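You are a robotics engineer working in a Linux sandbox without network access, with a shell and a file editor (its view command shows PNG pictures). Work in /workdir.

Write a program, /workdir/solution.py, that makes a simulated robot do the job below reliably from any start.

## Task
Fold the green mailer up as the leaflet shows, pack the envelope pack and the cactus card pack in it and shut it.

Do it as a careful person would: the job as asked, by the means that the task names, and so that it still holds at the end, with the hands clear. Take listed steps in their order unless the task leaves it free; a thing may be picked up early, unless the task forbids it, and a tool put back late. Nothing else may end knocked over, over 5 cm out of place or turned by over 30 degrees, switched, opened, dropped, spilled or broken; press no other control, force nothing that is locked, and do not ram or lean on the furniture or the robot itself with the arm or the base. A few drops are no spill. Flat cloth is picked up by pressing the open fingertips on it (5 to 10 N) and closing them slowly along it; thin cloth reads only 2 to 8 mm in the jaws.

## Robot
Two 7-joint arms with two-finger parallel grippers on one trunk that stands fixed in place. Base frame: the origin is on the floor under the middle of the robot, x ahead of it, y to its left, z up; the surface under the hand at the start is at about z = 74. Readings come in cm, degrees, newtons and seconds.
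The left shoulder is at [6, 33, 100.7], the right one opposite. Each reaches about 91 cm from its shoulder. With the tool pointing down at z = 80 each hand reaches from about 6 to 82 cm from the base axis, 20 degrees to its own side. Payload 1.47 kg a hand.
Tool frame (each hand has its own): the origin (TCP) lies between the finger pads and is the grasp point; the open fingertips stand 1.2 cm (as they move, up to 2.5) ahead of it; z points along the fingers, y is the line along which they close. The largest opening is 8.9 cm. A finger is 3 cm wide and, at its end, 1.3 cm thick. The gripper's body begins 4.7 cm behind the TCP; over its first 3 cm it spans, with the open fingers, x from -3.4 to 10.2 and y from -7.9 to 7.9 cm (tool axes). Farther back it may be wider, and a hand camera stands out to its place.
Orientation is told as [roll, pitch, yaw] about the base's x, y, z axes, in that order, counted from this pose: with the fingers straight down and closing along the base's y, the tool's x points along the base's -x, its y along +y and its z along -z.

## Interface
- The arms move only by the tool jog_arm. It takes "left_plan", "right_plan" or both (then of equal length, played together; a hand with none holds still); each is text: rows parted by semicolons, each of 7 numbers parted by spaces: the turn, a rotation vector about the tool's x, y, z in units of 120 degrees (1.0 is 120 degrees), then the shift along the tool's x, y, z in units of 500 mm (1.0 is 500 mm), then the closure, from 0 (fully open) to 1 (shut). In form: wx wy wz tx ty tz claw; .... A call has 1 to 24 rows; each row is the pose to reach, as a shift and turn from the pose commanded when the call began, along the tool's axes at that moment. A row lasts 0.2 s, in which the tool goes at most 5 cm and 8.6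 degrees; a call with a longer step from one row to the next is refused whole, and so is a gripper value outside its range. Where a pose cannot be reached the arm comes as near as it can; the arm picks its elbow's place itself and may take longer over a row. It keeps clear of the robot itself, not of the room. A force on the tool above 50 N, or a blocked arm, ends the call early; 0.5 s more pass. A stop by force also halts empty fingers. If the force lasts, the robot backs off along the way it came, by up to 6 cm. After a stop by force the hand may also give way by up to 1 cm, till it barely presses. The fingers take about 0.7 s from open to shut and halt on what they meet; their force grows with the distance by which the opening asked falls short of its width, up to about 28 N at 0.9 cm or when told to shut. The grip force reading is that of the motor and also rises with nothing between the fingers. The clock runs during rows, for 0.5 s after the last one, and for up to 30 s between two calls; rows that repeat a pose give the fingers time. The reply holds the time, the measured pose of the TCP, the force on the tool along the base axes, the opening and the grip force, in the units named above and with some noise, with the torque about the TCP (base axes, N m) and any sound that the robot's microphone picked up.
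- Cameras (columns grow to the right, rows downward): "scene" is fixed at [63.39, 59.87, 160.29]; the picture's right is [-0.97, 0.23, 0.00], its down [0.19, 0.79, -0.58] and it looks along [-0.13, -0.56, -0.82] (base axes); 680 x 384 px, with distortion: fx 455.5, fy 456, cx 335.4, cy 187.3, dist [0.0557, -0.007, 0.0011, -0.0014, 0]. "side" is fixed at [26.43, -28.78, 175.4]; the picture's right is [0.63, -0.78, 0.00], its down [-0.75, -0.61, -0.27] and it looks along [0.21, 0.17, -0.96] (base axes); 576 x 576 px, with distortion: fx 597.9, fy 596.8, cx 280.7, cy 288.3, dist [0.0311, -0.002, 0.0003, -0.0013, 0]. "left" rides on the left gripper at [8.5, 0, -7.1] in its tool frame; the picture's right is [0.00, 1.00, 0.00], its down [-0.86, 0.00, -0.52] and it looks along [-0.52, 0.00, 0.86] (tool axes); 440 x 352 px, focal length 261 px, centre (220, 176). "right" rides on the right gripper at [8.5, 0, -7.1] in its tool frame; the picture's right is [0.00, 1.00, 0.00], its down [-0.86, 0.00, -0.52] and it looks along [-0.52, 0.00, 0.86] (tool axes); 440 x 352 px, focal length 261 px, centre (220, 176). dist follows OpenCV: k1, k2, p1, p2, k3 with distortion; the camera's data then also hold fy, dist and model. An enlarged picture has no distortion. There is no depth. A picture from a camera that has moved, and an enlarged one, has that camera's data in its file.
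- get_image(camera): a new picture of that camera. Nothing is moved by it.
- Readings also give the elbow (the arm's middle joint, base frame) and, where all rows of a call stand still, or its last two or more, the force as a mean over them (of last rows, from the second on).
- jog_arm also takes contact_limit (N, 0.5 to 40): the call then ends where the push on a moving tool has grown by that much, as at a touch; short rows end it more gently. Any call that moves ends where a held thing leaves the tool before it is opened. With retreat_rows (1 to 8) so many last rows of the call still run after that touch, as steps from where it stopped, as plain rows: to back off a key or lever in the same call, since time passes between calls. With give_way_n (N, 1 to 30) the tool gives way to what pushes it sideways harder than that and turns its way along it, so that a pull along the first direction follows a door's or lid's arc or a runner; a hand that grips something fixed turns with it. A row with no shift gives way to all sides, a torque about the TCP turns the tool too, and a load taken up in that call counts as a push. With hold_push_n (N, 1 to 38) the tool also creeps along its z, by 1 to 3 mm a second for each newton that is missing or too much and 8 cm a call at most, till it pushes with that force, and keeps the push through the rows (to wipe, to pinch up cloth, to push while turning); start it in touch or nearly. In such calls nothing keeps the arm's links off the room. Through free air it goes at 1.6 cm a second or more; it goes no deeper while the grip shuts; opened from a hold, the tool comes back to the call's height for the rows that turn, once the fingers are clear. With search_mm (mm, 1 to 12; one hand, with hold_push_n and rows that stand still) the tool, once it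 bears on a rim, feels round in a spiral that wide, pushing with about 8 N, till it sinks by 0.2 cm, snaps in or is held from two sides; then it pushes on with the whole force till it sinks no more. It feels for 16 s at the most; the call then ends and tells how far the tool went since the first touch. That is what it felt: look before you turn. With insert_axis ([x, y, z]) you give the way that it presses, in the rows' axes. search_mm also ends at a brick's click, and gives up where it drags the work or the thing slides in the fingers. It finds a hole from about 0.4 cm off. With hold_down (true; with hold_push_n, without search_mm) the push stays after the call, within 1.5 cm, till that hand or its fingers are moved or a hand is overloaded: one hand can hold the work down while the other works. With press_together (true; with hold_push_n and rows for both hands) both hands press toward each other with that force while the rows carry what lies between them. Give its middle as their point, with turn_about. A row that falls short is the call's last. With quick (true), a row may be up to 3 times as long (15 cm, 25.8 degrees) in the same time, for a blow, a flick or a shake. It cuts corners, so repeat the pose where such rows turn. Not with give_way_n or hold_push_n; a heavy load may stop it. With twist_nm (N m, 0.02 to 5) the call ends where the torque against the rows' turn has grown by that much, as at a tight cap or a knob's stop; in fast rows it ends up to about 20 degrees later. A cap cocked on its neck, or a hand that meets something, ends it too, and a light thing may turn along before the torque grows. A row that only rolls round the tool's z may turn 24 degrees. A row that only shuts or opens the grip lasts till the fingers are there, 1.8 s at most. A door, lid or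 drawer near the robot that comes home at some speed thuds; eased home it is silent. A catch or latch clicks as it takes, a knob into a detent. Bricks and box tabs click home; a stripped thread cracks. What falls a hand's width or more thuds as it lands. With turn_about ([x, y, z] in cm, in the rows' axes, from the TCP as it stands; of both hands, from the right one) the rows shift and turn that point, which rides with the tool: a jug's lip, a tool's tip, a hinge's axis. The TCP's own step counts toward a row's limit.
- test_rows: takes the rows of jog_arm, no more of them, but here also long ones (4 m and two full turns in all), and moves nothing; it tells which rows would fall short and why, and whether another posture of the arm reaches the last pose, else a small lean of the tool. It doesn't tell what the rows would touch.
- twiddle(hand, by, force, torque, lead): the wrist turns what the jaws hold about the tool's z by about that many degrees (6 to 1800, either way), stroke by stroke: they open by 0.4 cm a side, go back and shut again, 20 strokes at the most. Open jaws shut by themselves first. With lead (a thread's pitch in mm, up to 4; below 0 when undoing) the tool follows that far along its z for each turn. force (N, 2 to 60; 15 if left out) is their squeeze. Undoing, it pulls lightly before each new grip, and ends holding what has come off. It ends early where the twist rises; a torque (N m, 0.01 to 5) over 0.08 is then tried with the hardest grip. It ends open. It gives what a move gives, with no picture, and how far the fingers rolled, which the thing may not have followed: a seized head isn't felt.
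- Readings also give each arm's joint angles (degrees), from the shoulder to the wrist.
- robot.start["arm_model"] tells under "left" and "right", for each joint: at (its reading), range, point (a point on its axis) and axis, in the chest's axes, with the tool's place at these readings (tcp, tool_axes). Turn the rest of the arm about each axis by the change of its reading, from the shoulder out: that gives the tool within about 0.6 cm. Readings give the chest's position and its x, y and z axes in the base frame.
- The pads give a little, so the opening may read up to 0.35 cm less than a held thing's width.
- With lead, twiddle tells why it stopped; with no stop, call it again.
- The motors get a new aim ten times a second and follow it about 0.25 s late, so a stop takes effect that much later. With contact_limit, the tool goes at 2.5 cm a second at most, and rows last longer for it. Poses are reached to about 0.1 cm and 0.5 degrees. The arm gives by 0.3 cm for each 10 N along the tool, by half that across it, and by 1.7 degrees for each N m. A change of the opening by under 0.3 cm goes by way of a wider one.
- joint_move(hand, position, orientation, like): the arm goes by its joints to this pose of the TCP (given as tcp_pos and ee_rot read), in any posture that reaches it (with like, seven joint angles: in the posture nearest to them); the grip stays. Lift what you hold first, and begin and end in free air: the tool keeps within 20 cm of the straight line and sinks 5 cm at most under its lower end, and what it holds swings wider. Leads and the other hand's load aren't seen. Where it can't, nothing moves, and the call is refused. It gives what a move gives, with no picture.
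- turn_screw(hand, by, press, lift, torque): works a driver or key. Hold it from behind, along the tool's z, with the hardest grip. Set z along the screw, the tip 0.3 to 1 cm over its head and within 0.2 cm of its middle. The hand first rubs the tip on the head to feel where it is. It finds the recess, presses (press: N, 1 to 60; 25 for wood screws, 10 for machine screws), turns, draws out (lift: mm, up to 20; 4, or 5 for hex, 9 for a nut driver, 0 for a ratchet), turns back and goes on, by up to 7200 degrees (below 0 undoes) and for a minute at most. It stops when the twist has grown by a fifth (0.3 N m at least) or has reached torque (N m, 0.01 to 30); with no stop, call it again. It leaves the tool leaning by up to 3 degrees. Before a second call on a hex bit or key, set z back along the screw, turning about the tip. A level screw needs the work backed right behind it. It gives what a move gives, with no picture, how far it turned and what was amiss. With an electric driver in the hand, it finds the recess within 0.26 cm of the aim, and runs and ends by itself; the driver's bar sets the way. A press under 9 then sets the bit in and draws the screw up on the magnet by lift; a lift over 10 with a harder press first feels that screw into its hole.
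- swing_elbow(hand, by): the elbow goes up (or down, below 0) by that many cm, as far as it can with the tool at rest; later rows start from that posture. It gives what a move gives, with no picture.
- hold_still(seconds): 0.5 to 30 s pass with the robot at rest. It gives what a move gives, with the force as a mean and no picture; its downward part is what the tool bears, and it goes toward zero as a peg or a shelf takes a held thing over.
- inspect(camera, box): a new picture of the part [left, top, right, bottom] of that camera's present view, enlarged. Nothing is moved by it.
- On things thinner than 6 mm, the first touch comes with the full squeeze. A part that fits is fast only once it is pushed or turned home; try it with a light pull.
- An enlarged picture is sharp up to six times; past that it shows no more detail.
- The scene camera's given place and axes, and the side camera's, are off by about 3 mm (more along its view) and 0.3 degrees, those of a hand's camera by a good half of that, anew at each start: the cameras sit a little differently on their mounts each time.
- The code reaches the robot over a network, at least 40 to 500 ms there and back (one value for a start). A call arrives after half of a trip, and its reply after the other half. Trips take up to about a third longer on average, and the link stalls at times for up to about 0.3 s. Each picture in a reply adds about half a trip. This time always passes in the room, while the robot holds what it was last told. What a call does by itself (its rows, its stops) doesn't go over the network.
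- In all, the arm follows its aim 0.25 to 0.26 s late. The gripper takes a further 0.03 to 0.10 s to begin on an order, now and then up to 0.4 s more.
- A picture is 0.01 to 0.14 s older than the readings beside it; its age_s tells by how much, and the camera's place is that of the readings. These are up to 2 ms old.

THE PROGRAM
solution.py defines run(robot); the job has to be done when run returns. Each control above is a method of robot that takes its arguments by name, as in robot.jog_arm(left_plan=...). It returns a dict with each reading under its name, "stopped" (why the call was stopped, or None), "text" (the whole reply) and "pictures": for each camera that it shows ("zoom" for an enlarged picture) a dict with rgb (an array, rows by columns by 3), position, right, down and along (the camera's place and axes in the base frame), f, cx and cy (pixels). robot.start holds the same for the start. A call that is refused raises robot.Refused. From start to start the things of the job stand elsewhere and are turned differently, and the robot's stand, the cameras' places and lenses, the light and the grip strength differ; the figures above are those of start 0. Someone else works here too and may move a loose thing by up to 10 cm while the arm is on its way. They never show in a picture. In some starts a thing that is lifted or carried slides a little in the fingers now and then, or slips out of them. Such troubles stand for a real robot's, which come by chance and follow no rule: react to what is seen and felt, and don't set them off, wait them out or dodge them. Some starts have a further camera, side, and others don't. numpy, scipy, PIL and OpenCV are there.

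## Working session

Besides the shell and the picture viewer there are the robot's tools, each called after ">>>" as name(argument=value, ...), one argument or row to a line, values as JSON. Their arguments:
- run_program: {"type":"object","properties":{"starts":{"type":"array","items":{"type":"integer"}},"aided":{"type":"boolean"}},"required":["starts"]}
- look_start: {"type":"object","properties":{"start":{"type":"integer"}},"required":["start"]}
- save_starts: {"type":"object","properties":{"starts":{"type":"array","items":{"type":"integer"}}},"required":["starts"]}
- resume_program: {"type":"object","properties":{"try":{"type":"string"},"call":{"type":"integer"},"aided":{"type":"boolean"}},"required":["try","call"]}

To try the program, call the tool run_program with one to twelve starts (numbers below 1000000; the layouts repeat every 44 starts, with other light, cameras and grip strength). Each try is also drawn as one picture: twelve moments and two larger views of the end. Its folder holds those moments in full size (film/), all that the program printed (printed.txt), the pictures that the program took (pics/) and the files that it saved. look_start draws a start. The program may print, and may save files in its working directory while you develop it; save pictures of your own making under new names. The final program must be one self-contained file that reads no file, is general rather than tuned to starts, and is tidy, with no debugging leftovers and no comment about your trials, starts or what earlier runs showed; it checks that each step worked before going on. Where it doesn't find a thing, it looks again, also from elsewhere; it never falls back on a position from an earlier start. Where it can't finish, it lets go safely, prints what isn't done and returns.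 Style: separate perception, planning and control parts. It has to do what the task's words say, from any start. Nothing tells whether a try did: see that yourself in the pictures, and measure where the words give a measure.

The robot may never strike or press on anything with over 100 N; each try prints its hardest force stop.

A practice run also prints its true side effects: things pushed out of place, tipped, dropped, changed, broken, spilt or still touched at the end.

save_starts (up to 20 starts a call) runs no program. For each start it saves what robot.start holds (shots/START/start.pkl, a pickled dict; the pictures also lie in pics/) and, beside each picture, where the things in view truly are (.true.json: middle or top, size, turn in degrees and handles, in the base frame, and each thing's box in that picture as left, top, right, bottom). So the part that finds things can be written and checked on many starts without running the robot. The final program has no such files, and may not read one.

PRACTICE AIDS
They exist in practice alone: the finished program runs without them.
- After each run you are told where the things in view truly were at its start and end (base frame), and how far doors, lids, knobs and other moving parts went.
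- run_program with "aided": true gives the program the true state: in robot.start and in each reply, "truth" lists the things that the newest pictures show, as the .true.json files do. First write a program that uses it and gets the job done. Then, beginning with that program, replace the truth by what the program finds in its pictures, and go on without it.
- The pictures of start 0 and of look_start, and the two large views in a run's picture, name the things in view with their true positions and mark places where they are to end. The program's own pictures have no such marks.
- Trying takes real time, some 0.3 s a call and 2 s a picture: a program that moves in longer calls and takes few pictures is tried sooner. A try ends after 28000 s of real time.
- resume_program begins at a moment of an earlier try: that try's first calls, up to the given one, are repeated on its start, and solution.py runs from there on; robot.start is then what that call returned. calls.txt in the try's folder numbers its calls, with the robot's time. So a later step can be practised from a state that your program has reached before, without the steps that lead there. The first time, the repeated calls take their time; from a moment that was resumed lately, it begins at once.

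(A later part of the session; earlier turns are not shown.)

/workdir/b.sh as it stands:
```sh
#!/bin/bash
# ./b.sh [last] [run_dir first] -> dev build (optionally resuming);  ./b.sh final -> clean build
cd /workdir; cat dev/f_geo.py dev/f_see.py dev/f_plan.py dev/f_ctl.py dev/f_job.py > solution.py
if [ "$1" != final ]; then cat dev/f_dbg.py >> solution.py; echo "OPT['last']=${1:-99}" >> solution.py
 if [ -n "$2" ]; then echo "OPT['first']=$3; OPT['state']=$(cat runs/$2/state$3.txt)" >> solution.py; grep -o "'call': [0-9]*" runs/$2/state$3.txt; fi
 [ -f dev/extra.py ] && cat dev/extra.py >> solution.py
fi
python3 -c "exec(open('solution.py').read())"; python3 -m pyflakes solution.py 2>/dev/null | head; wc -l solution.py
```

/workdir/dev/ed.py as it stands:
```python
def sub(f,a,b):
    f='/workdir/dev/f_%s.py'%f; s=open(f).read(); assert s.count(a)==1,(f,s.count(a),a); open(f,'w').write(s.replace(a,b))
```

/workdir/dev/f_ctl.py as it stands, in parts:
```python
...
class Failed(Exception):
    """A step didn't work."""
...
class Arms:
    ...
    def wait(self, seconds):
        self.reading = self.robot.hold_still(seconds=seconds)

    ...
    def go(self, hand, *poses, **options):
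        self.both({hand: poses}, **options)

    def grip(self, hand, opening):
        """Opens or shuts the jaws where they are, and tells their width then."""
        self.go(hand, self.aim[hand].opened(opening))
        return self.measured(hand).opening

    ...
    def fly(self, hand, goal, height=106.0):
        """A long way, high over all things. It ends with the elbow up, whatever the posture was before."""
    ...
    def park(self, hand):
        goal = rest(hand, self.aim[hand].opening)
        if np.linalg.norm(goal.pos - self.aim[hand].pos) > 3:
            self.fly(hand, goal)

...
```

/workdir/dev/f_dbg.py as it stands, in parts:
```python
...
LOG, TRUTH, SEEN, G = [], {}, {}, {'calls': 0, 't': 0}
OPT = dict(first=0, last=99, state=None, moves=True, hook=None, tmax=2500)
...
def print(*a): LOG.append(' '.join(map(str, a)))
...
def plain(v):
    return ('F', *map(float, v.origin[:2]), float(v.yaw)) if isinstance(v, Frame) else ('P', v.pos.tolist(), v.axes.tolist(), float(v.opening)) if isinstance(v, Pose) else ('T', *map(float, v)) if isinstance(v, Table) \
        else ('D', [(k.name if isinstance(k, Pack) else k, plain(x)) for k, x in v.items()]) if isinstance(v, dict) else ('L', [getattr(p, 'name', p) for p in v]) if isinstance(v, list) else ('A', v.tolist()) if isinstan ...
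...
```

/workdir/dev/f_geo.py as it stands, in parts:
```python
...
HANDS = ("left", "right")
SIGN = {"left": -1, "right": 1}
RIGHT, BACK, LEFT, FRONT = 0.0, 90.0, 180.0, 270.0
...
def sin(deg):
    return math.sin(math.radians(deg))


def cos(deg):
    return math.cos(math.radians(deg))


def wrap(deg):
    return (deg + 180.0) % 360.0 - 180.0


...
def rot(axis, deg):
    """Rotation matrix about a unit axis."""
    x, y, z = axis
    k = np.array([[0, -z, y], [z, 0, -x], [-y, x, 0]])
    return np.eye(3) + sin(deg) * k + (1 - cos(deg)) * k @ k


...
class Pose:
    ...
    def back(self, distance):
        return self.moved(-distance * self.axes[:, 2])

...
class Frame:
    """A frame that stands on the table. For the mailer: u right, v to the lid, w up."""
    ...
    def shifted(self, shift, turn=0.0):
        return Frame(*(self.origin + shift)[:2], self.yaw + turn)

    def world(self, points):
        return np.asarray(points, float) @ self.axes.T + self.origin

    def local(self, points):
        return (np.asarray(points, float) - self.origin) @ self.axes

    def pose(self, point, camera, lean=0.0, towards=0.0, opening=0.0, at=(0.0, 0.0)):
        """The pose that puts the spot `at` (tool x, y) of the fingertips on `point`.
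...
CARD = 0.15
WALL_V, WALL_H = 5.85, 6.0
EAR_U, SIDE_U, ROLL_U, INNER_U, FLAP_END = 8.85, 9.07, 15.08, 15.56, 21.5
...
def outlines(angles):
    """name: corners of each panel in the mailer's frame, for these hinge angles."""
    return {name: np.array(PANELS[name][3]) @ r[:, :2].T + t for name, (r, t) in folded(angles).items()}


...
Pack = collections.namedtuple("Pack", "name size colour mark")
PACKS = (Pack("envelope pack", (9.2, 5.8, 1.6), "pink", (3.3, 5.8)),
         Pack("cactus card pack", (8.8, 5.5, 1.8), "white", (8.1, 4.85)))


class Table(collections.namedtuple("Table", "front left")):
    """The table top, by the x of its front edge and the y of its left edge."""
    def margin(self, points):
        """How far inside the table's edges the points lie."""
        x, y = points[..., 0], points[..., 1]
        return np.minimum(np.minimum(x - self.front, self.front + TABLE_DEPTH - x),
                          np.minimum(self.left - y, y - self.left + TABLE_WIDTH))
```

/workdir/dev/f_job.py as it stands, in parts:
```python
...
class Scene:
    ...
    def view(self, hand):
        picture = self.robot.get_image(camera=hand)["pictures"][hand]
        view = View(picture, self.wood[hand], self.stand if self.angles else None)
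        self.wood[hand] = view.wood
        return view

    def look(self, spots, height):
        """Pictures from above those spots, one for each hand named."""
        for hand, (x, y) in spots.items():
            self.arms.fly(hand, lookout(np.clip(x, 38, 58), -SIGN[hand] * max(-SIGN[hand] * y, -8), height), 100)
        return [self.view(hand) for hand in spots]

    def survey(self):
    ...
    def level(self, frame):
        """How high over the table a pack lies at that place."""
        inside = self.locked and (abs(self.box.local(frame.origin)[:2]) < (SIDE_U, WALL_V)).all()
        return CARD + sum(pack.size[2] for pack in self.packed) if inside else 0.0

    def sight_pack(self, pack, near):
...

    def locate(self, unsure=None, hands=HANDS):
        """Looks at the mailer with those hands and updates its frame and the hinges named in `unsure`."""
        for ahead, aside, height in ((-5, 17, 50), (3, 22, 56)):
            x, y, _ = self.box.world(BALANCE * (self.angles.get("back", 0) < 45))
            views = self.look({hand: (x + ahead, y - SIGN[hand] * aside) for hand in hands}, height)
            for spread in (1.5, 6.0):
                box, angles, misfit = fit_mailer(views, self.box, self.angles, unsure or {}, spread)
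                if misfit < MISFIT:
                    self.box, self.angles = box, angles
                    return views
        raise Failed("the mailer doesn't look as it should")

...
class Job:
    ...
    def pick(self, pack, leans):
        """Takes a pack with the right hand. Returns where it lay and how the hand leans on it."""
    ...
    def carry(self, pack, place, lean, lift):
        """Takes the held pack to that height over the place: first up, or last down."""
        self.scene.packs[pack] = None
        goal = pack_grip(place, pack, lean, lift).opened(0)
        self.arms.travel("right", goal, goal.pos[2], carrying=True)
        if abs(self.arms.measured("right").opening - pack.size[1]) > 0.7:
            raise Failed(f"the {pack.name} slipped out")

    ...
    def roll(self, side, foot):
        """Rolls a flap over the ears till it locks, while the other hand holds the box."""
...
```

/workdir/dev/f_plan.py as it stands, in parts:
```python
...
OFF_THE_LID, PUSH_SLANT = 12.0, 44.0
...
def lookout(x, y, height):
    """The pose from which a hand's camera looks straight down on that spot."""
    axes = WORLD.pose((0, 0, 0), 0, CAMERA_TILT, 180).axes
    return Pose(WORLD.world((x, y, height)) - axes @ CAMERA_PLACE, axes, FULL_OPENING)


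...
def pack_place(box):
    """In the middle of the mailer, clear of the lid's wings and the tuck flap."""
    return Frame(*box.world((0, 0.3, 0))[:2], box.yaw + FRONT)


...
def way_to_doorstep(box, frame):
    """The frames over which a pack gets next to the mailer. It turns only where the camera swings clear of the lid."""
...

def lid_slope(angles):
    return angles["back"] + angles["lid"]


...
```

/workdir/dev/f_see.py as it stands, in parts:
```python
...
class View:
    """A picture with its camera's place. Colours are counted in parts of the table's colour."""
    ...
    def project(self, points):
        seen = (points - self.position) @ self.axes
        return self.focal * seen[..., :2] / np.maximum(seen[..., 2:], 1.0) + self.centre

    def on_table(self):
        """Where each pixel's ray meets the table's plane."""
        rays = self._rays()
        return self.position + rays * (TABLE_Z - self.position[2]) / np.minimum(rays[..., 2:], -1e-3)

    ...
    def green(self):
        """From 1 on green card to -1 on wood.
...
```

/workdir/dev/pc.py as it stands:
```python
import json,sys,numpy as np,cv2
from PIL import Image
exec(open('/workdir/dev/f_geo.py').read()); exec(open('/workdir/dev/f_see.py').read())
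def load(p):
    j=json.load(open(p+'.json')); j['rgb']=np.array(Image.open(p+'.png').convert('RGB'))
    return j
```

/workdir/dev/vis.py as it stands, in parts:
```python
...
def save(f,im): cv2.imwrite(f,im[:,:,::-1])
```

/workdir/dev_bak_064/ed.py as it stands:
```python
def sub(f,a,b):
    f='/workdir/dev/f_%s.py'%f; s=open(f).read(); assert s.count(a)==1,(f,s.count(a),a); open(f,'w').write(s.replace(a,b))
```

View /tmp/m.png

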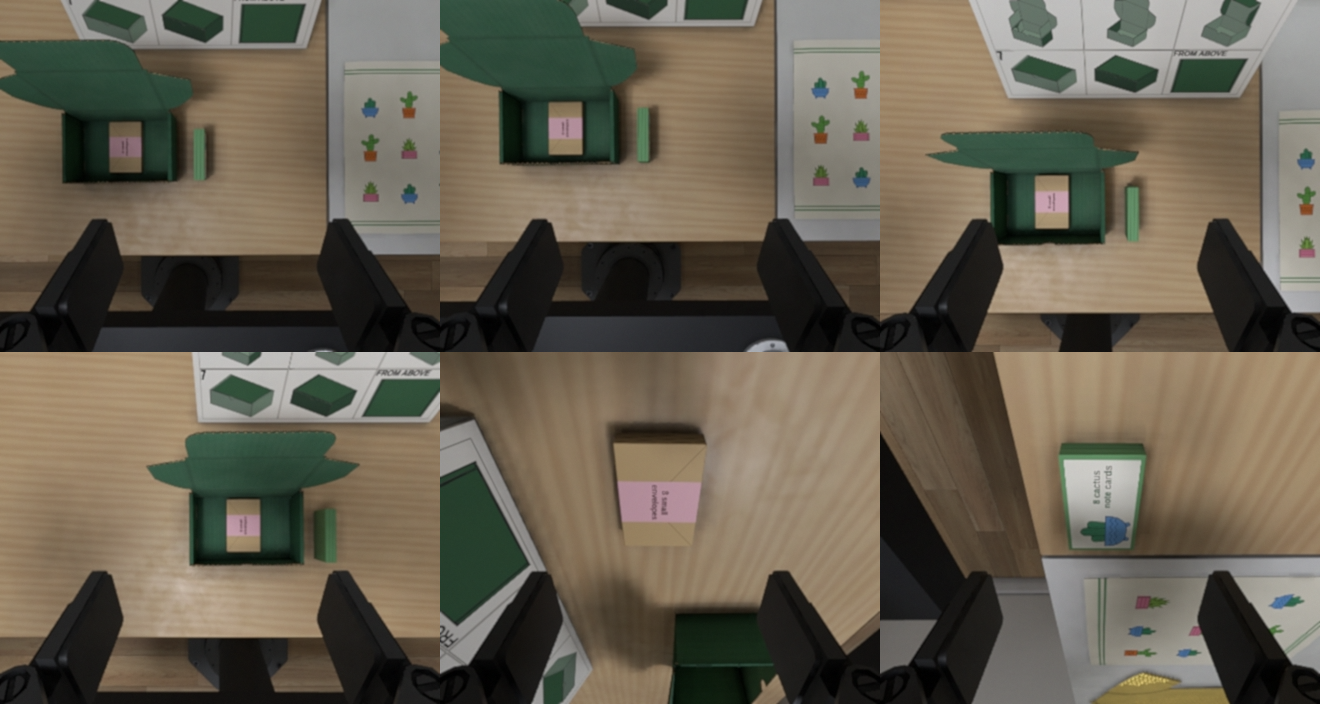

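```bash
cd /workdir && python3 - <<'E'
exec(open('/workdir/dev/pc.py').read())
import glob
d='runs/069_start39/pics/'
for n,boxes in (('405_right',{'edge':(200,112,206,155),'mailer lid':(40,20,120,70),'floor':(90,110,105,150),'kraft':(115,104,140,114),'pink':(112,120,118,138)}),('417_right',{'edge':(329,160,334,205),'under':(317,162,324,203),'lid':(200,90,320,125)}),('359_right',{'kraft':(185,100,230,125),'side':(190,84,250,89),'pink':(185,135,205,160),'wood':(280,100,330,160)})):
    v=View(load(d+n))
    for k,(a,b,c,e) in boxes.items():
        r=np.log(np.median(v.rgb[b:e,a:c].reshape(-1,3),axis=0)); print(n,k,'lnG %.2f G/R %.2f B/G %.2f'%(r[1],r[1]-r[0],r[2]-r[1]))
W=Image.new('RGB',(1200,600))
i=0
for p in ['runs/069_start39/pics/000_right','runs/069_start39/pics/000_left','runs/069_start39/pics/000_scene','runs/069_start38/pics/000_right','runs/069_start38/pics/000_scene','runs/069_start37/pics/000_right','runs/069_start36/pics/000_right','runs/069_start36/pics/000_scene']:
    im=Image.open(p+'.png').convert('RGB'); a=np.log(np.array(im)+5.)
    m=((a[...,2]-a[...,1]>0.0)&(a[...,0]-a[...,1]>0.15)&(a[...,1]>4.3)).astype(np.uint8)
    n,l,s,c=cv2.connectedComponentsWithStats(m)
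    if n<2: continue
    k=1+s[1:,4].argmax(); x,y=c[k]
    W.paste(im.crop((x-50,y-50,x+50,y+50)).resize((300,300),Image.BICUBIC),(300*(i%4),300*(i//4))); i+=1
W.save('/tmp/m.png')
E
```

```text
405_right edge lnG 0.10 G/R 0.53 B/G -0.09
405_right mailer lid lnG -0.42 G/R 0.62 B/G 0.01
405_right floor lnG -0.52 G/R 0.63 B/G 0.02
405_right kraft lnG -0.00 G/R 0.01 B/G -0.03
405_right pink lnG 0.21 G/R -0.06 B/G 0.33
417_right edge lnG -0.29 G/R 0.52 B/G -0.14
417_right under lnG -0.78 G/R 0.40 B/G -0.24
417_right lid lnG -0.51 G/R 0.60 B/G -0.02
359_right kraft lnG 0.13 G/R 0.01 B/G -0.03
359_right side lnG -1.02 G/R -0.09 B/G -0.22
359_right pink lnG 0.20 G/R -0.07 B/G 0.32
359_right wood lnG 0.22 G/R 0.06 B/G 0.11
```

View /tmp/m.png

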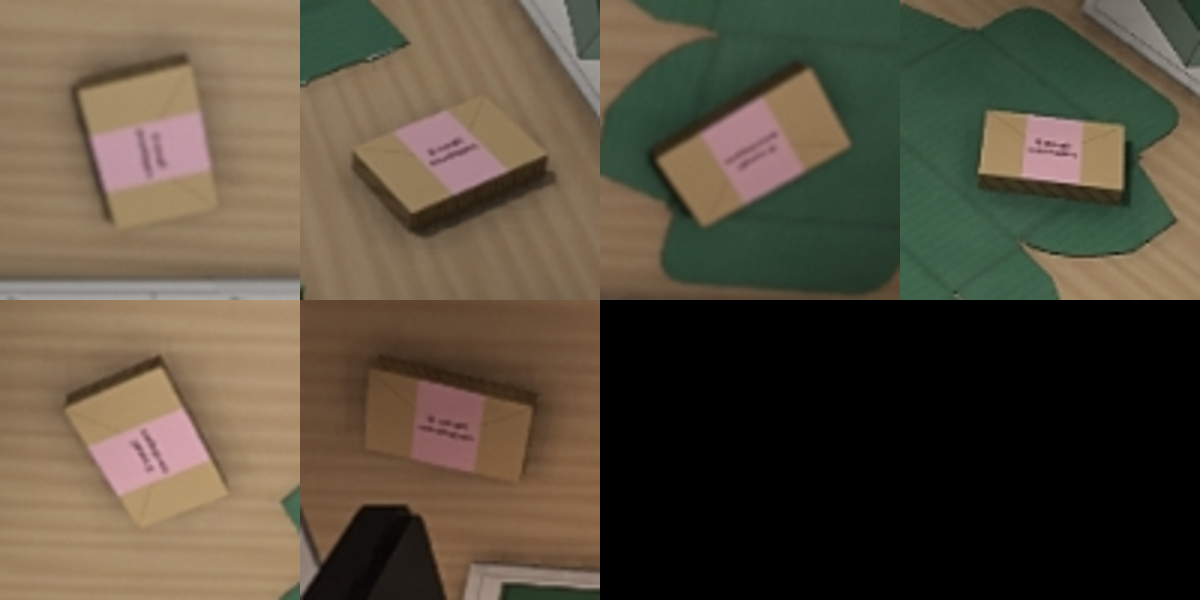

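```bash
cd /workdir && ls runs/064_start47 runs/064_start60 | tr '\n' ' ' && cat > dev/extra.py <<'E'
OPT['tmax']=3600
DROPS=[(0,10.3),(1,7.9)]
def drop(job, pack, u, dv=0):
    arms, scene = job.arms, job.scene; box = scene.box
    arms.park('left')
    frame, lean = job.pick(pack, [OFF_THE_LID])
    if not scene.level(frame):
        for stop in way_to_doorstep(box, frame): job.carry(pack, stop, lean, 2.8)
    job.carry(pack, pack_place(box).shifted(box.axes @ (u, dv-3*u/17, 0)), lean, WALL_H+1.8)
    arms.grip('right', 8); arms.wait(1)
    arms.go('right', arms.aim['right'].back(8))
def shots(job, tag):
    scene=job.scene; out=[]
    for u, v, h in ((9,-3,36),(26,-10,34),(-4,-12,34),(22,6,36)):
        x,y,_=scene.box.world((u,v,0))
        job.arms.fly('right', lookout(x,y,h),100)
        r=scene.robot.get_image(camera='right'); out.append(r['pictures']['right'])
    pickle.dump(dict(pics=out,truth=dict(TRUTH),scene={k: plain(v) for k, v in vars(scene).items() if k not in ('robot','arms')}),open('shots_%s.pkl'%tag,'wb'))
    for p in PACKS: print(p.name, scene.box.local(TRUTH[p.name]['centre']), {k:v for k,v in TRUTH[p.name].items() if k not in('name','box')})
def hook(job):
    for i,u in DROPS:
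        drop(job, PACKS[i], u); shots(job, str(i))
OPT['hook']=hook
E
./b.sh 8 064_start47 9
```

```text
runs/064_start47: calls.txt film film.png log.txt pics printed.txt solution.py state0.txt state1.txt state10.txt state11.txt state2.txt state3.txt state4.txt state5.txt state6.txt state7.txt state8.txt state9.txt  runs/064_start60: calls.txt film film.png log.txt pics printed.txt solution.py state0.txt state1.txt state10.txt state11.txt state2.txt state3.txt state4.txt state5.txt state6.txt state7.txt state8.txt state9.txt 'call': 825
1834 solution.py
```

```bash
cd /workdir && for d in runs/06[0-4]*; do [ -f $d/state9.txt ] && echo $d $(grep -o "'call': [0-9]*" $d/state9.txt) $(grep -o "'box': ([^)]*)" $d/state9.txt | cut -c1-90); done
```

```text
runs/060_start11 'call': 471 'box': ('F', 54.34508297322343, 3.1156519341568365, -89.9850334401871)
runs/060_start13 'call': 539 'box': ('F', 51.19784484600543, 2.729935177039494, -89.72122480093606)
runs/060_start18 'call': 676 'box': ('F', 50.42790833147868, 2.696660864989804, -89.47756771335841)
runs/060_start8 'call': 287 'box': ('F', 50.239791895324856, 2.788274740626447, -90.57654722067524)
runs/061_start20 'call': 490 'box': ('F', 50.83556240592784, 1.9059354873671186, -88.80231402218033)
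runs/061_start21 'call': 284 'box': ('F', 51.11260279364761, 5.328713905574945, -89.42925891902904)
runs/061_start22 'call': 1181 'box': ('F', 47.6764495148479, 2.997010392363014, -90.33062078739714)
runs/061_start23 'call': 392 'box': ('F', 50.29082043403169, 3.1236592319778937, -89.25210504085686)
runs/062_start24 'call': 407 'box': ('F', 47.66637083324661, 2.761658531670274, -89.82389881176401)
runs/062_start25 'call': 395 'box': ('F', 51.23544794976788, 2.8073698971041323, -89.20022833091878)
runs/062_start26 'call': 372 'box': ('F', 50.54020951866657, 2.943834481774087, -89.49843863981636)
runs/062_start27 'call': 425 'box': ('F', 50.35894651550593, 2.2569394981007966, -89.08246206284237)
runs/063_start28 'call': 431 'box': ('F', 48.87823731961689, 2.488848322094977, -90.84961279099038)
runs/063_start29 'call': 285 'box': ('F', 50.12280749311051, 2.336489930971404, -89.43830639407909)
runs/063_start30 'call': 296 'box': ('F', 49.757758092741774, 3.0754691335176414, -89.67886911804132)
runs/063_start31 'call': 344 'box': ('F', 50.786807895895535, 3.2058766338269566, -89.9883844464514)
runs/063_start68 'call': 341 'box': ('F', 44.49446845280339, 1.9529199303640334, -90.85618370479769)
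runs/064_start47 'call': 825 'box': ('F', 50.89125402082213, 2.6762748494837925, -88.86628355444077)
runs/064_start58 'call': 603 'box': ('F', 51.07114058594058, 5.488190051879667, -89.85134038222702)
runs/064_start60 'call': 674 'box': ('F', 49.84400723928727, 2.655453878603498, -89.93203373786959)
```

```bash
cd /workdir && ./b.sh 8 063_start29 9
```

```text
'call': 285
1834 solution.py
```

>>> resume_program(
  try="063_start29",
  call=285,
  aided=true,
)

```text
start 29: the program ran to its end; ended at 713 s after 65 calls; force stops 0; side effects: none; picture: runs/070_start29/film.png
truly, at the start (base frame, cm): green mailer middle [58.3, 13.3, 74.1], turned 17.0 degrees; envelope pack middle [61.0, -8.0, 74.8], turned -99.0 degrees; green mailer inside top [58.2, 13.7, 74.2], turned 17.0 degrees; cactus card pack middle [50.7, -22.9, 74.9], turned -35.0 degrees; green mailer left front ear middle [49.8, 1.7, 74.1], turned to -0.0 degrees (shut 90.0, open 0.0); green mailer left back ear middle [44.8, 18.4, 74.1], turned to 0.0 degrees (shut 90.0, open 0.0); green mailer left outer wall middle [46.7, 9.8, 74.1], turned to -0.0 degrees (shut 90.0, open 0.0); green mailer left wall top middle [43.6, 8.9, 74.1], turned to 0.0 degrees (shut 90.0, open 0.0); green mailer left inner wall middle [40.5, 8.0, 74.1], turned to 0.0 degrees (shut 90.0, open 0.0); green mailer left lid wing middle [43.1, 27.3, 74.1], turned to 0.0 degrees (shut 90.0, open 0.0); green mailer back wall middle [55.8, 21.8, 74.1], turned to -0.0 degrees (shut 90.0, open 0.0); green mailer lid middle [53.3, 30.2, 74.1], turned to -0.0 degrees (shut 90.0, open 0.0); green mailer front wall middle [60.8, 4.8, 74.1], turned to 0.0 degrees (shut 90.0, open 0.0); green mailer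 tuck flap middle [50.9, 38.2, 74.1], turned to -0.0 degrees (shut 90.0, open 0.0); green mailer right back ear middle [66.8, 24.9, 74.1], turned to 0.0 degrees (shut 90.0, open 0.0); green mailer right outer wall middle [69.9, 16.7, 74.1], turned to -0.0 degrees (shut 90.0, open 0.0)
truly, at the end (base frame, cm): green mailer middle [50.7, 2.6, 74.1], turned -89.0 degrees; envelope pack middle [48.8, -8.6, 76.9], turned 1.0 degrees; green mailer inside top [51.1, 2.6, 74.2], turned -89.0 degrees; cactus card pack middle [49.2, -5.6, 81.1], turned 0.0 degrees; green mailer left lid wing middle [58.2, 13.2, 85.9], turned to 0.1 degrees (shut 90.0, open 0.0); green mailer left wall top middle [50.6, 11.4, 80.1], turned to 88.2 degrees (shut 90.0, open 0.0); green mailer left front ear middle [47.3, 11.4, 77.0], turned to 89.5 degrees (shut 90.0, open 0.0); green mailer left outer wall middle [50.6, 11.7, 77.1], turned to 89.6 degrees (shut 90.0, open 0.0); green mailer left inner wall middle [50.6, 11.2, 77.2], turned to 92.2 degrees (shut 90.0, open 0.0); green mailer right lid wing middle [58.5, -7.8, 85.9], turned to 0.1 degrees (shut 90.0, open 0.0); green mailer left back ear middle [54.1, 11.5, 77.2], turned to 89.5 degrees (shut 90.0, open 0.0); tea towel middle [55.5, -59.8, 74.1]; green mailer right wall top middle [50.9, -6.3, 80.1], turned to 89.2 degrees (shut 90.0, open 0.0); green mailer right front ear middle [47.6, -6.3, 77.0], turned to 89.5 degrees (shut 90.0, open 0.0)
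truly, parts that move: green mailer left front ear turns from 90 (shut) to 0 (open) degrees: -0 at the start, -0 to -0 on the way, -0 at the end; green mailer left back ear turns from 90 (shut) to 0 (open) degrees: 0 at the start, 0 to 0 on the way, 0 at the end; green mailer left outer wall turns from 90 (shut) to 0 (open) degrees: -0 at the start, -0 to -0 on the way, 0 at the end; green mailer left wall top turns from 90 (shut) to 0 (open) degrees: 0 at the start, 0 to 0 on the way, 0 at the end; green mailer left inner wall turns from 90 (shut) to 0 (open) degrees: 0 at the start, 0 to 0 on the way, 0 at the end; green mailer left lid wing turns from 90 (shut) to 0 (open) degrees: 0 at the start, 0 to 0 on the way, 0 at the end; green mailer back wall turns from 90 (shut) to 0 (open) degrees: -0 at the start, -0 to -0 on the way, -0 at the end; green mailer lid turns from 90 (shut) to 0 (open) degrees: -0 at the start, -0 to -0 on the way, 0 at the end
The mailer is folded, packed and shut.
```

```bash
cd /workdir && cat > dev/sh.py <<'E'
import pickle,sys,glob,numpy as np
from PIL import Image
fs=[f for d in sys.argv[1:] for f in sorted(glob.glob(f'/workdir/runs/{d}/shots_*.pkl'))]
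W=Image.new('RGB',(1320,264*len(fs)))
for j,f in enumerate(fs):
    for i,p in enumerate(pickle.load(open(f,'rb'))['pics']):
        W.paste(Image.fromarray(p['rgb']).resize((330,264)),(330*i,264*j))
W.save('/tmp/m.png')
E
python3 dev/sh.py 070_start29; grep -E "^(envelope|cactus)" runs/070_start29/log.txt
```

```text
envelope pack [10.9 -1.4  2.9] {'centre': [48.8, -8.6, 76.9], 'size': [9.2, 5.8, 1.6], 'yaw': 1.0, 'tilt': 90, 'foot_top_z': [74.0, 79.8]}
cactus card pack [28.8 -9.5  0.9] {'centre': [40.9, -26.6, 74.9], 'size': [8.8, 5.5, 1.8], 'yaw': -90.0, 'tilt': 0, 'foot_top_z': [74.0, 75.8]}
envelope pack [10.9 -1.4  2.9] {'centre': [48.8, -8.6, 76.9], 'size': [9.2, 5.8, 1.6], 'yaw': 1.0, 'tilt': 90, 'foot_top_z': [74.0, 79.8]}
cactus card pack [ 7.9 -1.   7.1] {'centre': [49.2, -5.6, 81.1], 'size': [8.8, 5.5, 1.8], 'yaw': 0.0, 'tilt': 2, 'foot_top_z': [80.1, 82.1]}
```

View /tmp/m.png

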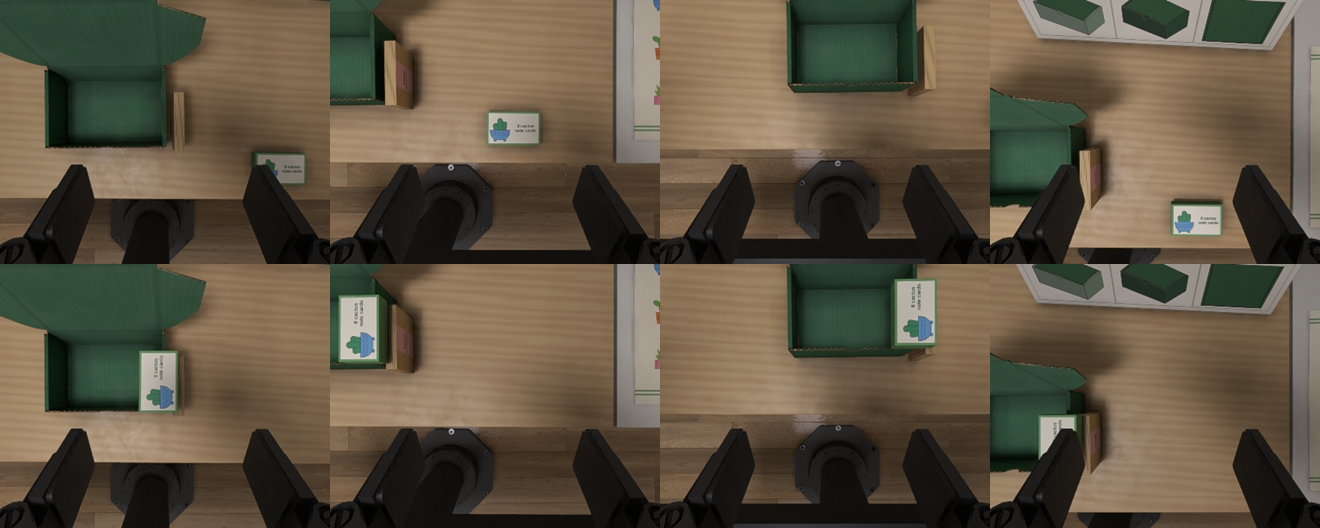

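```bash
cd /workdir && cp -r dev dev_bak_069 && cat > dev/tumble.py <<'E'
def pack_axes(yaw, roll):
    """The axes of packs, as columns, for arrays of their yaws and of their rolls about their length."""
    return Rotation.from_euler("xz", np.stack([roll, yaw], axis=-1), degrees=True).as_matrix()


class Creases:
    """Tells how well the edges of a box-shaped thing lie on the sharp lines of a view, other than the known ones."""

    SIDES = np.array([np.roll((0, a, b), axis) for axis in range(3) for a in (-1, 1) for b in (-1, 1)])

    def __init__(self, view, known, table):
        self.view = view
        dy, dx = np.gradient(np.log(view.rgb + 0.05), axis=(0, 1))
        lines = np.dstack([dx * dx - dy * dy, 2 * dx * dy]).reshape(*dx.shape[:2], 2, 3).sum(axis=3)
        lines /= np.linalg.norm(lines, axis=2, keepdims=True) + 0.07 ** 2
        ignored = ((table.margin(view.on_table()) < 0.7) | view.leaflet).astype(np.uint8)
        cv2.polylines(ignored, [np.rint(view.project(face)).astype(np.int32) for face in known], True, 1, 5)
        self.lines = np.pad(lines * (1 - ignored[..., None]), ((1, 1), (1, 1), (0, 0))).astype(np.float32)

    def covered(self, centres, axes, size, blur):
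        lines = cv2.GaussianBlur(self.lines, (0, 0), blur) * max(1.0, blur)
        eye = np.einsum("nij,ni->nj", axes, self.view.position - centres)
        total = 0.0
        for side in self.SIDES:
            half = (side == 0) * size / 2
            ends = [self.view.project(centres + axes @ (side * size / 2 + way * half)) for way in (-1, 1)]
            spots = np.linspace(*ends, 9)[1::2] if half.sum() > 1 else np.mean(ends, axis=0)[None]
            column, row = np.moveaxis(np.clip(spots + 1.5, 0, np.array(lines.shape[1::-1]) - 1).astype(int), -1, 0)
            angle = 2 * np.arctan2(*(ends[1] - ends[0]).T)
            along = lines[row, column].mean(axis=0)
            total = total + (eye * side > size / 2).any(axis=1) * half.sum() * (along[:, 0] * np.cos(angle) - along[:, 1] * np.sin(angle))
        return total


def find_tumbled(views, pack, box, known, table):
    rng, size = np.random.default_rng(0), np.array(pack.size)
    tests = [Creases(view, known, table) for view in views]

    def placed(places):
        axes = pack_axes(places[:, 3], places[:, 4])
        return box.world(places[:, :3]) + Z * (abs(axes[:, 2]) @ size / 2)[:, None], axes

    count = 120000
    places = np.column_stack([rng.uniform((-8, -13), (27, 9), (count, 2)), rng.choice((0, 0, 0, 1.7, WALL_H), count),
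                              rng.uniform(0, 180, count), rng.choice((0, 0, 0, 25, 50, 70, 90, 90, 110, 130, 155), count)])
    for spread in (1.0, 0.7, 0.5, 0.35, 0.25, 0.15, 0.1, 0.1):
        scores = sum(test.covered(*placed(places), size, 0.5 + 3 * spread) for test in tests)
        best = places[np.argsort(-scores)[:300]]
        places = np.repeat(best, 30, axis=0) + spread * rng.normal(0, (0.6, 0.6, 0.4, 6, 10), (9000, 5))
        places[:, 2] = np.maximum(places[:, 2], 0)
    return best[0], scores.max() / len(views), placed(best[:1])
E
cat > dev/tt.py <<'E'
import pickle,sys,glob,time
exec(open('/workdir/dev/pc.py').read()); exec(open('/workdir/dev/tumble.py').read())
np.set_printoptions(precision=1,suppress=True)
fs=[f for d in sys.argv[1:] for f in sorted(glob.glob(f'/workdir/runs/{d}/shots_*.pkl'))]
W=Image.new('RGB',(1320,352*len(fs)))
for j,f in enumerate(fs):
    D=pickle.load(open(f,'rb')); S=D['scene']; box=Frame(*S['box'][1:]); table=Table(*S['table'][1:]); stand=Frame(*S['stand'][1:])
    ang={k:v[1] for k,v in S['angles'][1]}; wood=np.array(dict(S['wood'][1])['right'][1],np.float32)
    pack=PACKS[int(f[-5])]
    pics=D['pics'][:3]; views=[View(p,wood,stand) for p in pics]
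    known=[box.world(x) for x in outlines(ang).values()]
    t=time.time(); b,s,(c,ax)=find_tumbled(views,pack,box,known,table); T=D['truth'][pack.name]
    print(f[-28:],b,'score %.1f'%s,'err',c[0]-T['centre'],T['yaw'],T['tilt'],'%.1fs'%(time.time()-t))
    for i,(p,v) in enumerate(zip(pics,views)):
        im=p['rgb'].copy(); L=Creases(v,known,table).lines[1:-1,1:-1]
        im[...,2]=np.maximum(im[...,2],255*np.linalg.norm(L,axis=2))
        for side in Creases.SIDES:
            sz=np.array(pack.size); e=[v.project(c[0]+ax[0]@(side*sz/2+w*(side==0)*sz/2)) for w in(-1,1)]
            cv2.line(im,*[tuple(np.rint(x).astype(int).tolist()) for x in e],(255,0,0))
        W.paste(Image.fromarray(im),(440*i,352*j))
W.save('/tmp/m.png')
E
python3 dev/tt.py 070_start29
```

```text
runs/070_start29/shots_0.pkl [ 11.4  -1.4   0.2 181.6  92.7] score 12.6 err [ 0.1 -0.5  0.3] 1.0 90 6.9s
runs/070_start29/shots_1.pkl [  8.2  -0.7   6.   -1.3 175.5] score 13.6 err [ 0.3 -0.3 -0. ] 0.0 2 7.2s
```

View /tmp/m.png

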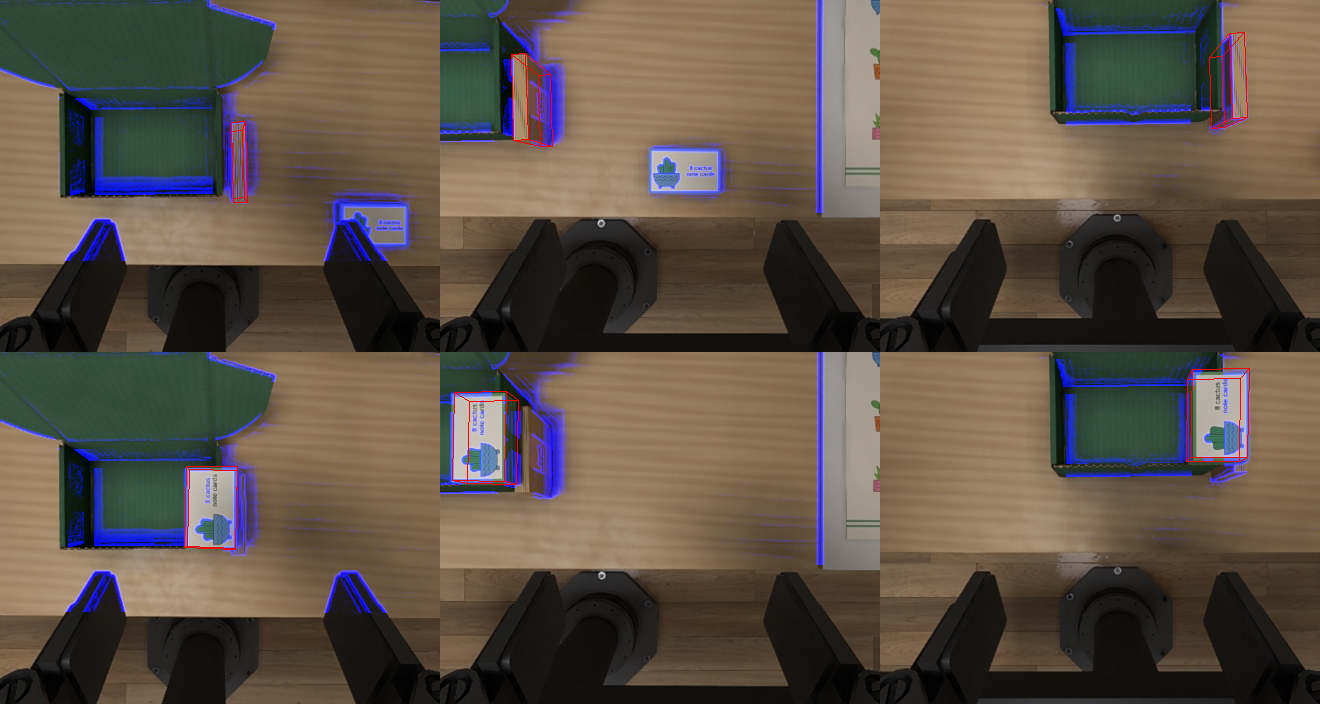

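```bash
cd /workdir && cat >> dev/f_see.py <<'E'


class Wireframe:
    """Tells what length of a pack's edges lies on sharp lines of a view, other than the mailer's."""

    EDGES = np.array([np.roll((0, a, b), axis) for axis in range(3) for a in (-1, 1) for b in (-1, 1)])

    def __init__(self, view, pack, mailer, table):
        self.view, self.half = view, np.array(pack.size) / 2
        light = np.log(view.rgb + 0.1)
        dy, dx = np.gradient(light - cv2.GaussianBlur(light, (0, 0), 3), axis=(0, 1))
        # The direction of a line is kept as the cosine and sine of twice its angle, so that neighbours add up.
        lines = np.dstack([(dx * dx - dy * dy).sum(axis=2), -2 * (dx * dy).sum(axis=2)])
        ignored = ((table.margin(view.on_table()) < 0.7) | view.leaflet).astype(np.uint8)
        cv2.polylines(ignored, [np.rint(view.project(face)).astype(np.int32) for face in mailer], True, 1, 5)
        self.lines = lines * (1 - ignored[..., None]) / (np.linalg.norm(lines, axis=2, keepdims=True) + 0.06 ** 2)
        self.wrong_colour = (view.green() > -0.7) == (pack.colour == "pink")

    def _sample(self, image, pixels):
        column, row = np.moveaxis(np.clip(pixels + 0.5, 0, np.array(image.shape[1::-1]) - 1).astype(int), -1, 0)
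        return image[row, column].mean(axis=0)

    def covered(self, centres, axes, blur):
        """The score for each of many places of the pack; blurred lines also count from further off."""
        lines = cv2.GaussianBlur(self.lines, (0, 0), blur) * math.sqrt(max(1.0, blur))
        eye = np.einsum("nij,ni->nj", axes, self.view.position - centres)
        inside = self.view.project(np.array([centres + along * axes[..., 0] for along in (-3, 0, 3)]))
        total = -6 * self._sample(self.wrong_colour, inside)
        for edge in self.EDGES:
            run = (edge == 0) * self.half
            first, last = (self.view.project(centres + axes @ (edge * self.half + way * run)) for way in (-1, 1))
            angle = 2 * np.arctan2(*(last - first).T)
            found = self._sample(lines, np.linspace(first, last, 2 * math.ceil(run.sum()) + 1)[1::2])
            seen = (eye * edge > self.half).any(axis=1)
            total += seen * run.sum() * (found[:, 0] * np.cos(angle) + found[:, 1] * np.sin(angle))
        return total


def find_tumbled(views, pack, box, angles, table):
    """How a pack lies in, on or to the right of the mailer, whichever side is up; or None."""
    def placed(places):
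        axes = Rotation.from_euler("xz", places[:, 3:], degrees=True).as_matrix()
        return box.world(places[:, :3]) + np.outer(abs(axes[:, 2]) @ pack.size / 2, Z), axes

    rng, count = np.random.default_rng(0), 100000
    tests = [Wireframe(view, pack, [box.world(face) for face in outlines(angles).values()], table) for view in views]
    places = np.column_stack([rng.uniform((-7, -12), (27, 8), (count, 2)), rng.choice((0, 0, 0, 1.7, WALL_H), count),
                              rng.choice((0, 0, 0, 25, 50, 70, 90, 90, 110, 130, 155), count), rng.uniform(0, 180, count)])
    for spread in (1.0, 0.7, 0.5, 0.35, 0.25, 0.15, 0.1, 0.1):
        scores = sum(test.covered(*placed(places), 0.5 + 3 * spread) for test in tests) / len(tests)
        best = places[np.argsort(-scores)[:300]]
        places = np.repeat(best, 25, axis=0) + spread * rng.normal(0, (0.6, 0.6, 0.4, 10, 6), (7500, 5))
        places[:, 2] = np.maximum(places[:, 2], 0)
    u, v, lift, roll, yaw = best[0]
    return Lie(Frame(*box.world((u, v, 0))[:2], yaw), lift, wrap(2 * roll) / 2) if scores.max() > 5 else None
E
python3 - <<'E'
exec(open('/workdir/dev/ed.py').read())
sub('geo','''         Pack("cactus card pack", (8.8, 5.5, 1.8), "white", (8.1, 4.85)))
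''','''         Pack("cactus card pack", (8.8, 5.5, 1.8), "white", (8.1, 4.85)))
# How a pack lies: the frame under its middle with x along it, its height over the table, and its roll about x.
Lie = collections.namedtuple("Lie", "frame lift roll")
''')
E
cat > dev/tt.py <<'E'
import pickle,sys,glob,time
exec(open('/workdir/dev/pc.py').read())
src=open('/workdir/dev/f_see.py').read().replace('    u, v, lift, roll, yaw = best[0]','    u, v, lift, roll, yaw = best[0]; SC.append(scores.max())'); SC=[]; exec(src)
np.set_printoptions(precision=1,suppress=True)
fs=[f for d in sys.argv[1:] for f in sorted(glob.glob(f'/workdir/runs/{d}/shots_*.pkl'))]
def one(f):
    D=pickle.load(open(f,'rb')); S=D['scene']; box=Frame(*S['box'][1:]); table=Table(*S['table'][1:]); stand=Frame(*S['stand'][1:])
    ang={k:v[1] for k,v in S['angles'][1]}; wood=np.array(dict(S['wood'][1])['right'][1],np.float32)
    pics=D['pics'][:3]; views=[View(p,wood,stand) for p in pics]; ims=[p['rgb'].copy() for p in pics]; out=[]
    for pack,col in zip(PACKS,((255,0,0),(255,255,0))):
        t=time.time(); L=find_tumbled(views,pack,box,ang,table); T=D['truth'][pack.name]
        out.append(' '.join(map(str,(f[-24:],pack.name[:3],'true',box.local(T['centre']),T['yaw'],T['tilt'],'score %.1f'%SC[-1],L and (box.local(L.frame.origin)[:2],'yaw %.0f lift %.1f roll %.0f'%(L.frame.yaw,L.lift,L.roll)),'%.1fs'%(time.time()-t)))))
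        if L:
            ax=rot(Z,L.frame.yaw)@rot(X,L.roll); sz=np.array(pack.size); c=L.frame.origin+Z*(L.lift+abs(ax[2])@sz/2)
            for im,v in zip(ims,views):
                for side in Wireframe.EDGES:
                    e=[v.project(c+ax@(side*sz/2+w*(side==0)*sz/2)) for w in(-1,1)]
                    cv2.line(im,*[tuple(np.rint(x).astype(int).tolist()) for x in e],col)
    return out,np.hstack([im[:250] for im in ims])
import multiprocessing
cv2.setNumThreads(0)
R=multiprocessing.Pool(4).map(one,fs)
for o,_ in R: print('\n'.join(o))
Image.fromarray(np.vstack([r[1] for r in R])).save('/tmp/m.png')
E
nproc; python3 dev/tt.py 070_start29
```

```text
2
/070_start29/shots_0.pkl env true [10.9 -1.4  2.9] 1.0 90 score 11.4 (array([11.4, -1.4]), 'yaw 1 lift 0.2 roll 88') 12.5s
/070_start29/shots_0.pkl cac true [28.8 -9.5  0.9] -90.0 0 score 7.3 (array([-1.6, -4.7]), 'yaw 90 lift 0.2 roll 79') 12.6s
/070_start29/shots_1.pkl env true [10.9 -1.4  2.9] 1.0 90 score 7.3 (array([-0.6, -6.5]), 'yaw 91 lift 0.0 roll 78') 12.6s
/070_start29/shots_1.pkl cac true [ 7.9 -1.   7.1] 0.0 2 score 12.1 (array([ 8.2, -0.6]), 'yaw -3 lift 5.6 roll -6') 12.2s
```

```bash
cd /workdir && python3 - <<'E'
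exec(open('/workdir/dev/ed.py').read())
sub('see',"for face in mailer], True, 1, 5)","for face in mailer], True, 1, 7)")
sub('plan','''def lid_slope(angles):''','''def is_inside(box, frame):
    return (abs(box.local(frame.origin)[:2]) < (SIDE_U, WALL_V)).all()


def can_take(box, lie, pack):
    """Whether the pack lies flat, with room for a finger on either side."""
    u, v, _ = abs(box.local(lie.frame.world([(0, way * (pack.size[1] / 2 + 1.6), 0) for way in (-1, 1)]))).T
    return abs(lie.roll) < 22 and (lie.lift > 4 or abs(np.maximum(u - EAR_U, v - WALL_V)).min() > 1.1)


def rake(box, lie, pack):
    """The shut fingers over the top of a pack, and the shift that draws it over or away from the mailer's wall."""
    middle, across = box.local(lie.frame.origin), lie.frame.axes[:, 1] @ box.axes
    inside = is_inside(box, lie.frame)
    away = -middle if inside else middle - np.clip(middle, (-SIDE_U, -WALL_V, 0), (SIDE_U, WALL_V, 0))
    way = across * math.copysign(1, across @ away)
    top = pack.size[1] * abs(sin(lie.roll)) + pack.size[2] * cos(lie.roll)
    spot = middle + (lie.lift + top) * Z
    if abs(lie.roll) > 22:
        spot += across * math.copysign(pack.size[1] / 2 * cos(lie.roll), lie.roll)
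    spot[0] = np.clip(spot[0], -6.9, 6.9) if inside else max(spot[0], 10.6) if away[0] else spot[0]
    return box.pose(spot, FRONT, OFF_THE_LID, FRONT), box.axes @ way * (4.5 if inside else 7.0)


def lid_slope(angles):''')
sub('job','''        for hand, (x, y) in spots.items():
            self.arms.fly(hand, lookout(np.clip(x, 38, 58), -SIGN[hand] * max(-SIGN[hand] * y, -8), height), 100)
''','''        for hand, (x, y) in spots.items():
            with contextlib.suppress(OutOfReach):
                self.arms.fly(hand, lookout(np.clip(x, 38, 58), -SIGN[hand] * max(-SIGN[hand] * y, -8), height), 100)
''')
sub('job','''        inside = self.locked and (abs(self.box.local(frame.origin)[:2]) < (SIDE_U, WALL_V)).all()
        return CARD + sum(pack.size[2] for pack in self.packed) if inside else 0.0
''','''        return CARD + sum(pack.size[2] for pack in self.packed) if self.locked and is_inside(self.box, frame) else 0.0
''')
sub('job','''    def locate(self, unsure=None, hands=HANDS):''','''    def locate_tumbled(self, pack):
        """Looks from three sides for a pack that isn't lying as it was."""
        self.locate({"back": 4, "lid": 4, "front": 4})
        self.arms.park("left")
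        views = [self.look({"right": self.box.world((u, -7, 0))[:2]}, 36)[0] for u in (-2, 11, 24)]
        lie = find_tumbled(views, pack, self.box, self.angles, self.table)
        if not lie:
            raise Failed(f"the {pack.name} wasn't found")
        return lie

    def locate(self, unsure=None, hands=HANDS):''')
E
grep -n "def pick" -A 18 dev/f_job.py | head -5; sed -n 1,12p dev/ed.py
```

```text
176:    def pick(self, pack, leans):
177-        """Takes a pack with the right hand. Returns where it lay and how the hand leans on it."""
178-        arms, scene = self.arms, self.scene
179-        for _ in range(4):
180-            frame, lean = easiest_grip(scene.locate_pack(pack), pack, leans, scene.box)
def sub(f,a,b):
    f='/workdir/dev/f_%s.py'%f; s=open(f).read(); assert s.count(a)==1,(f,s.count(a),a); open(f,'w').write(s.replace(a,b))
```

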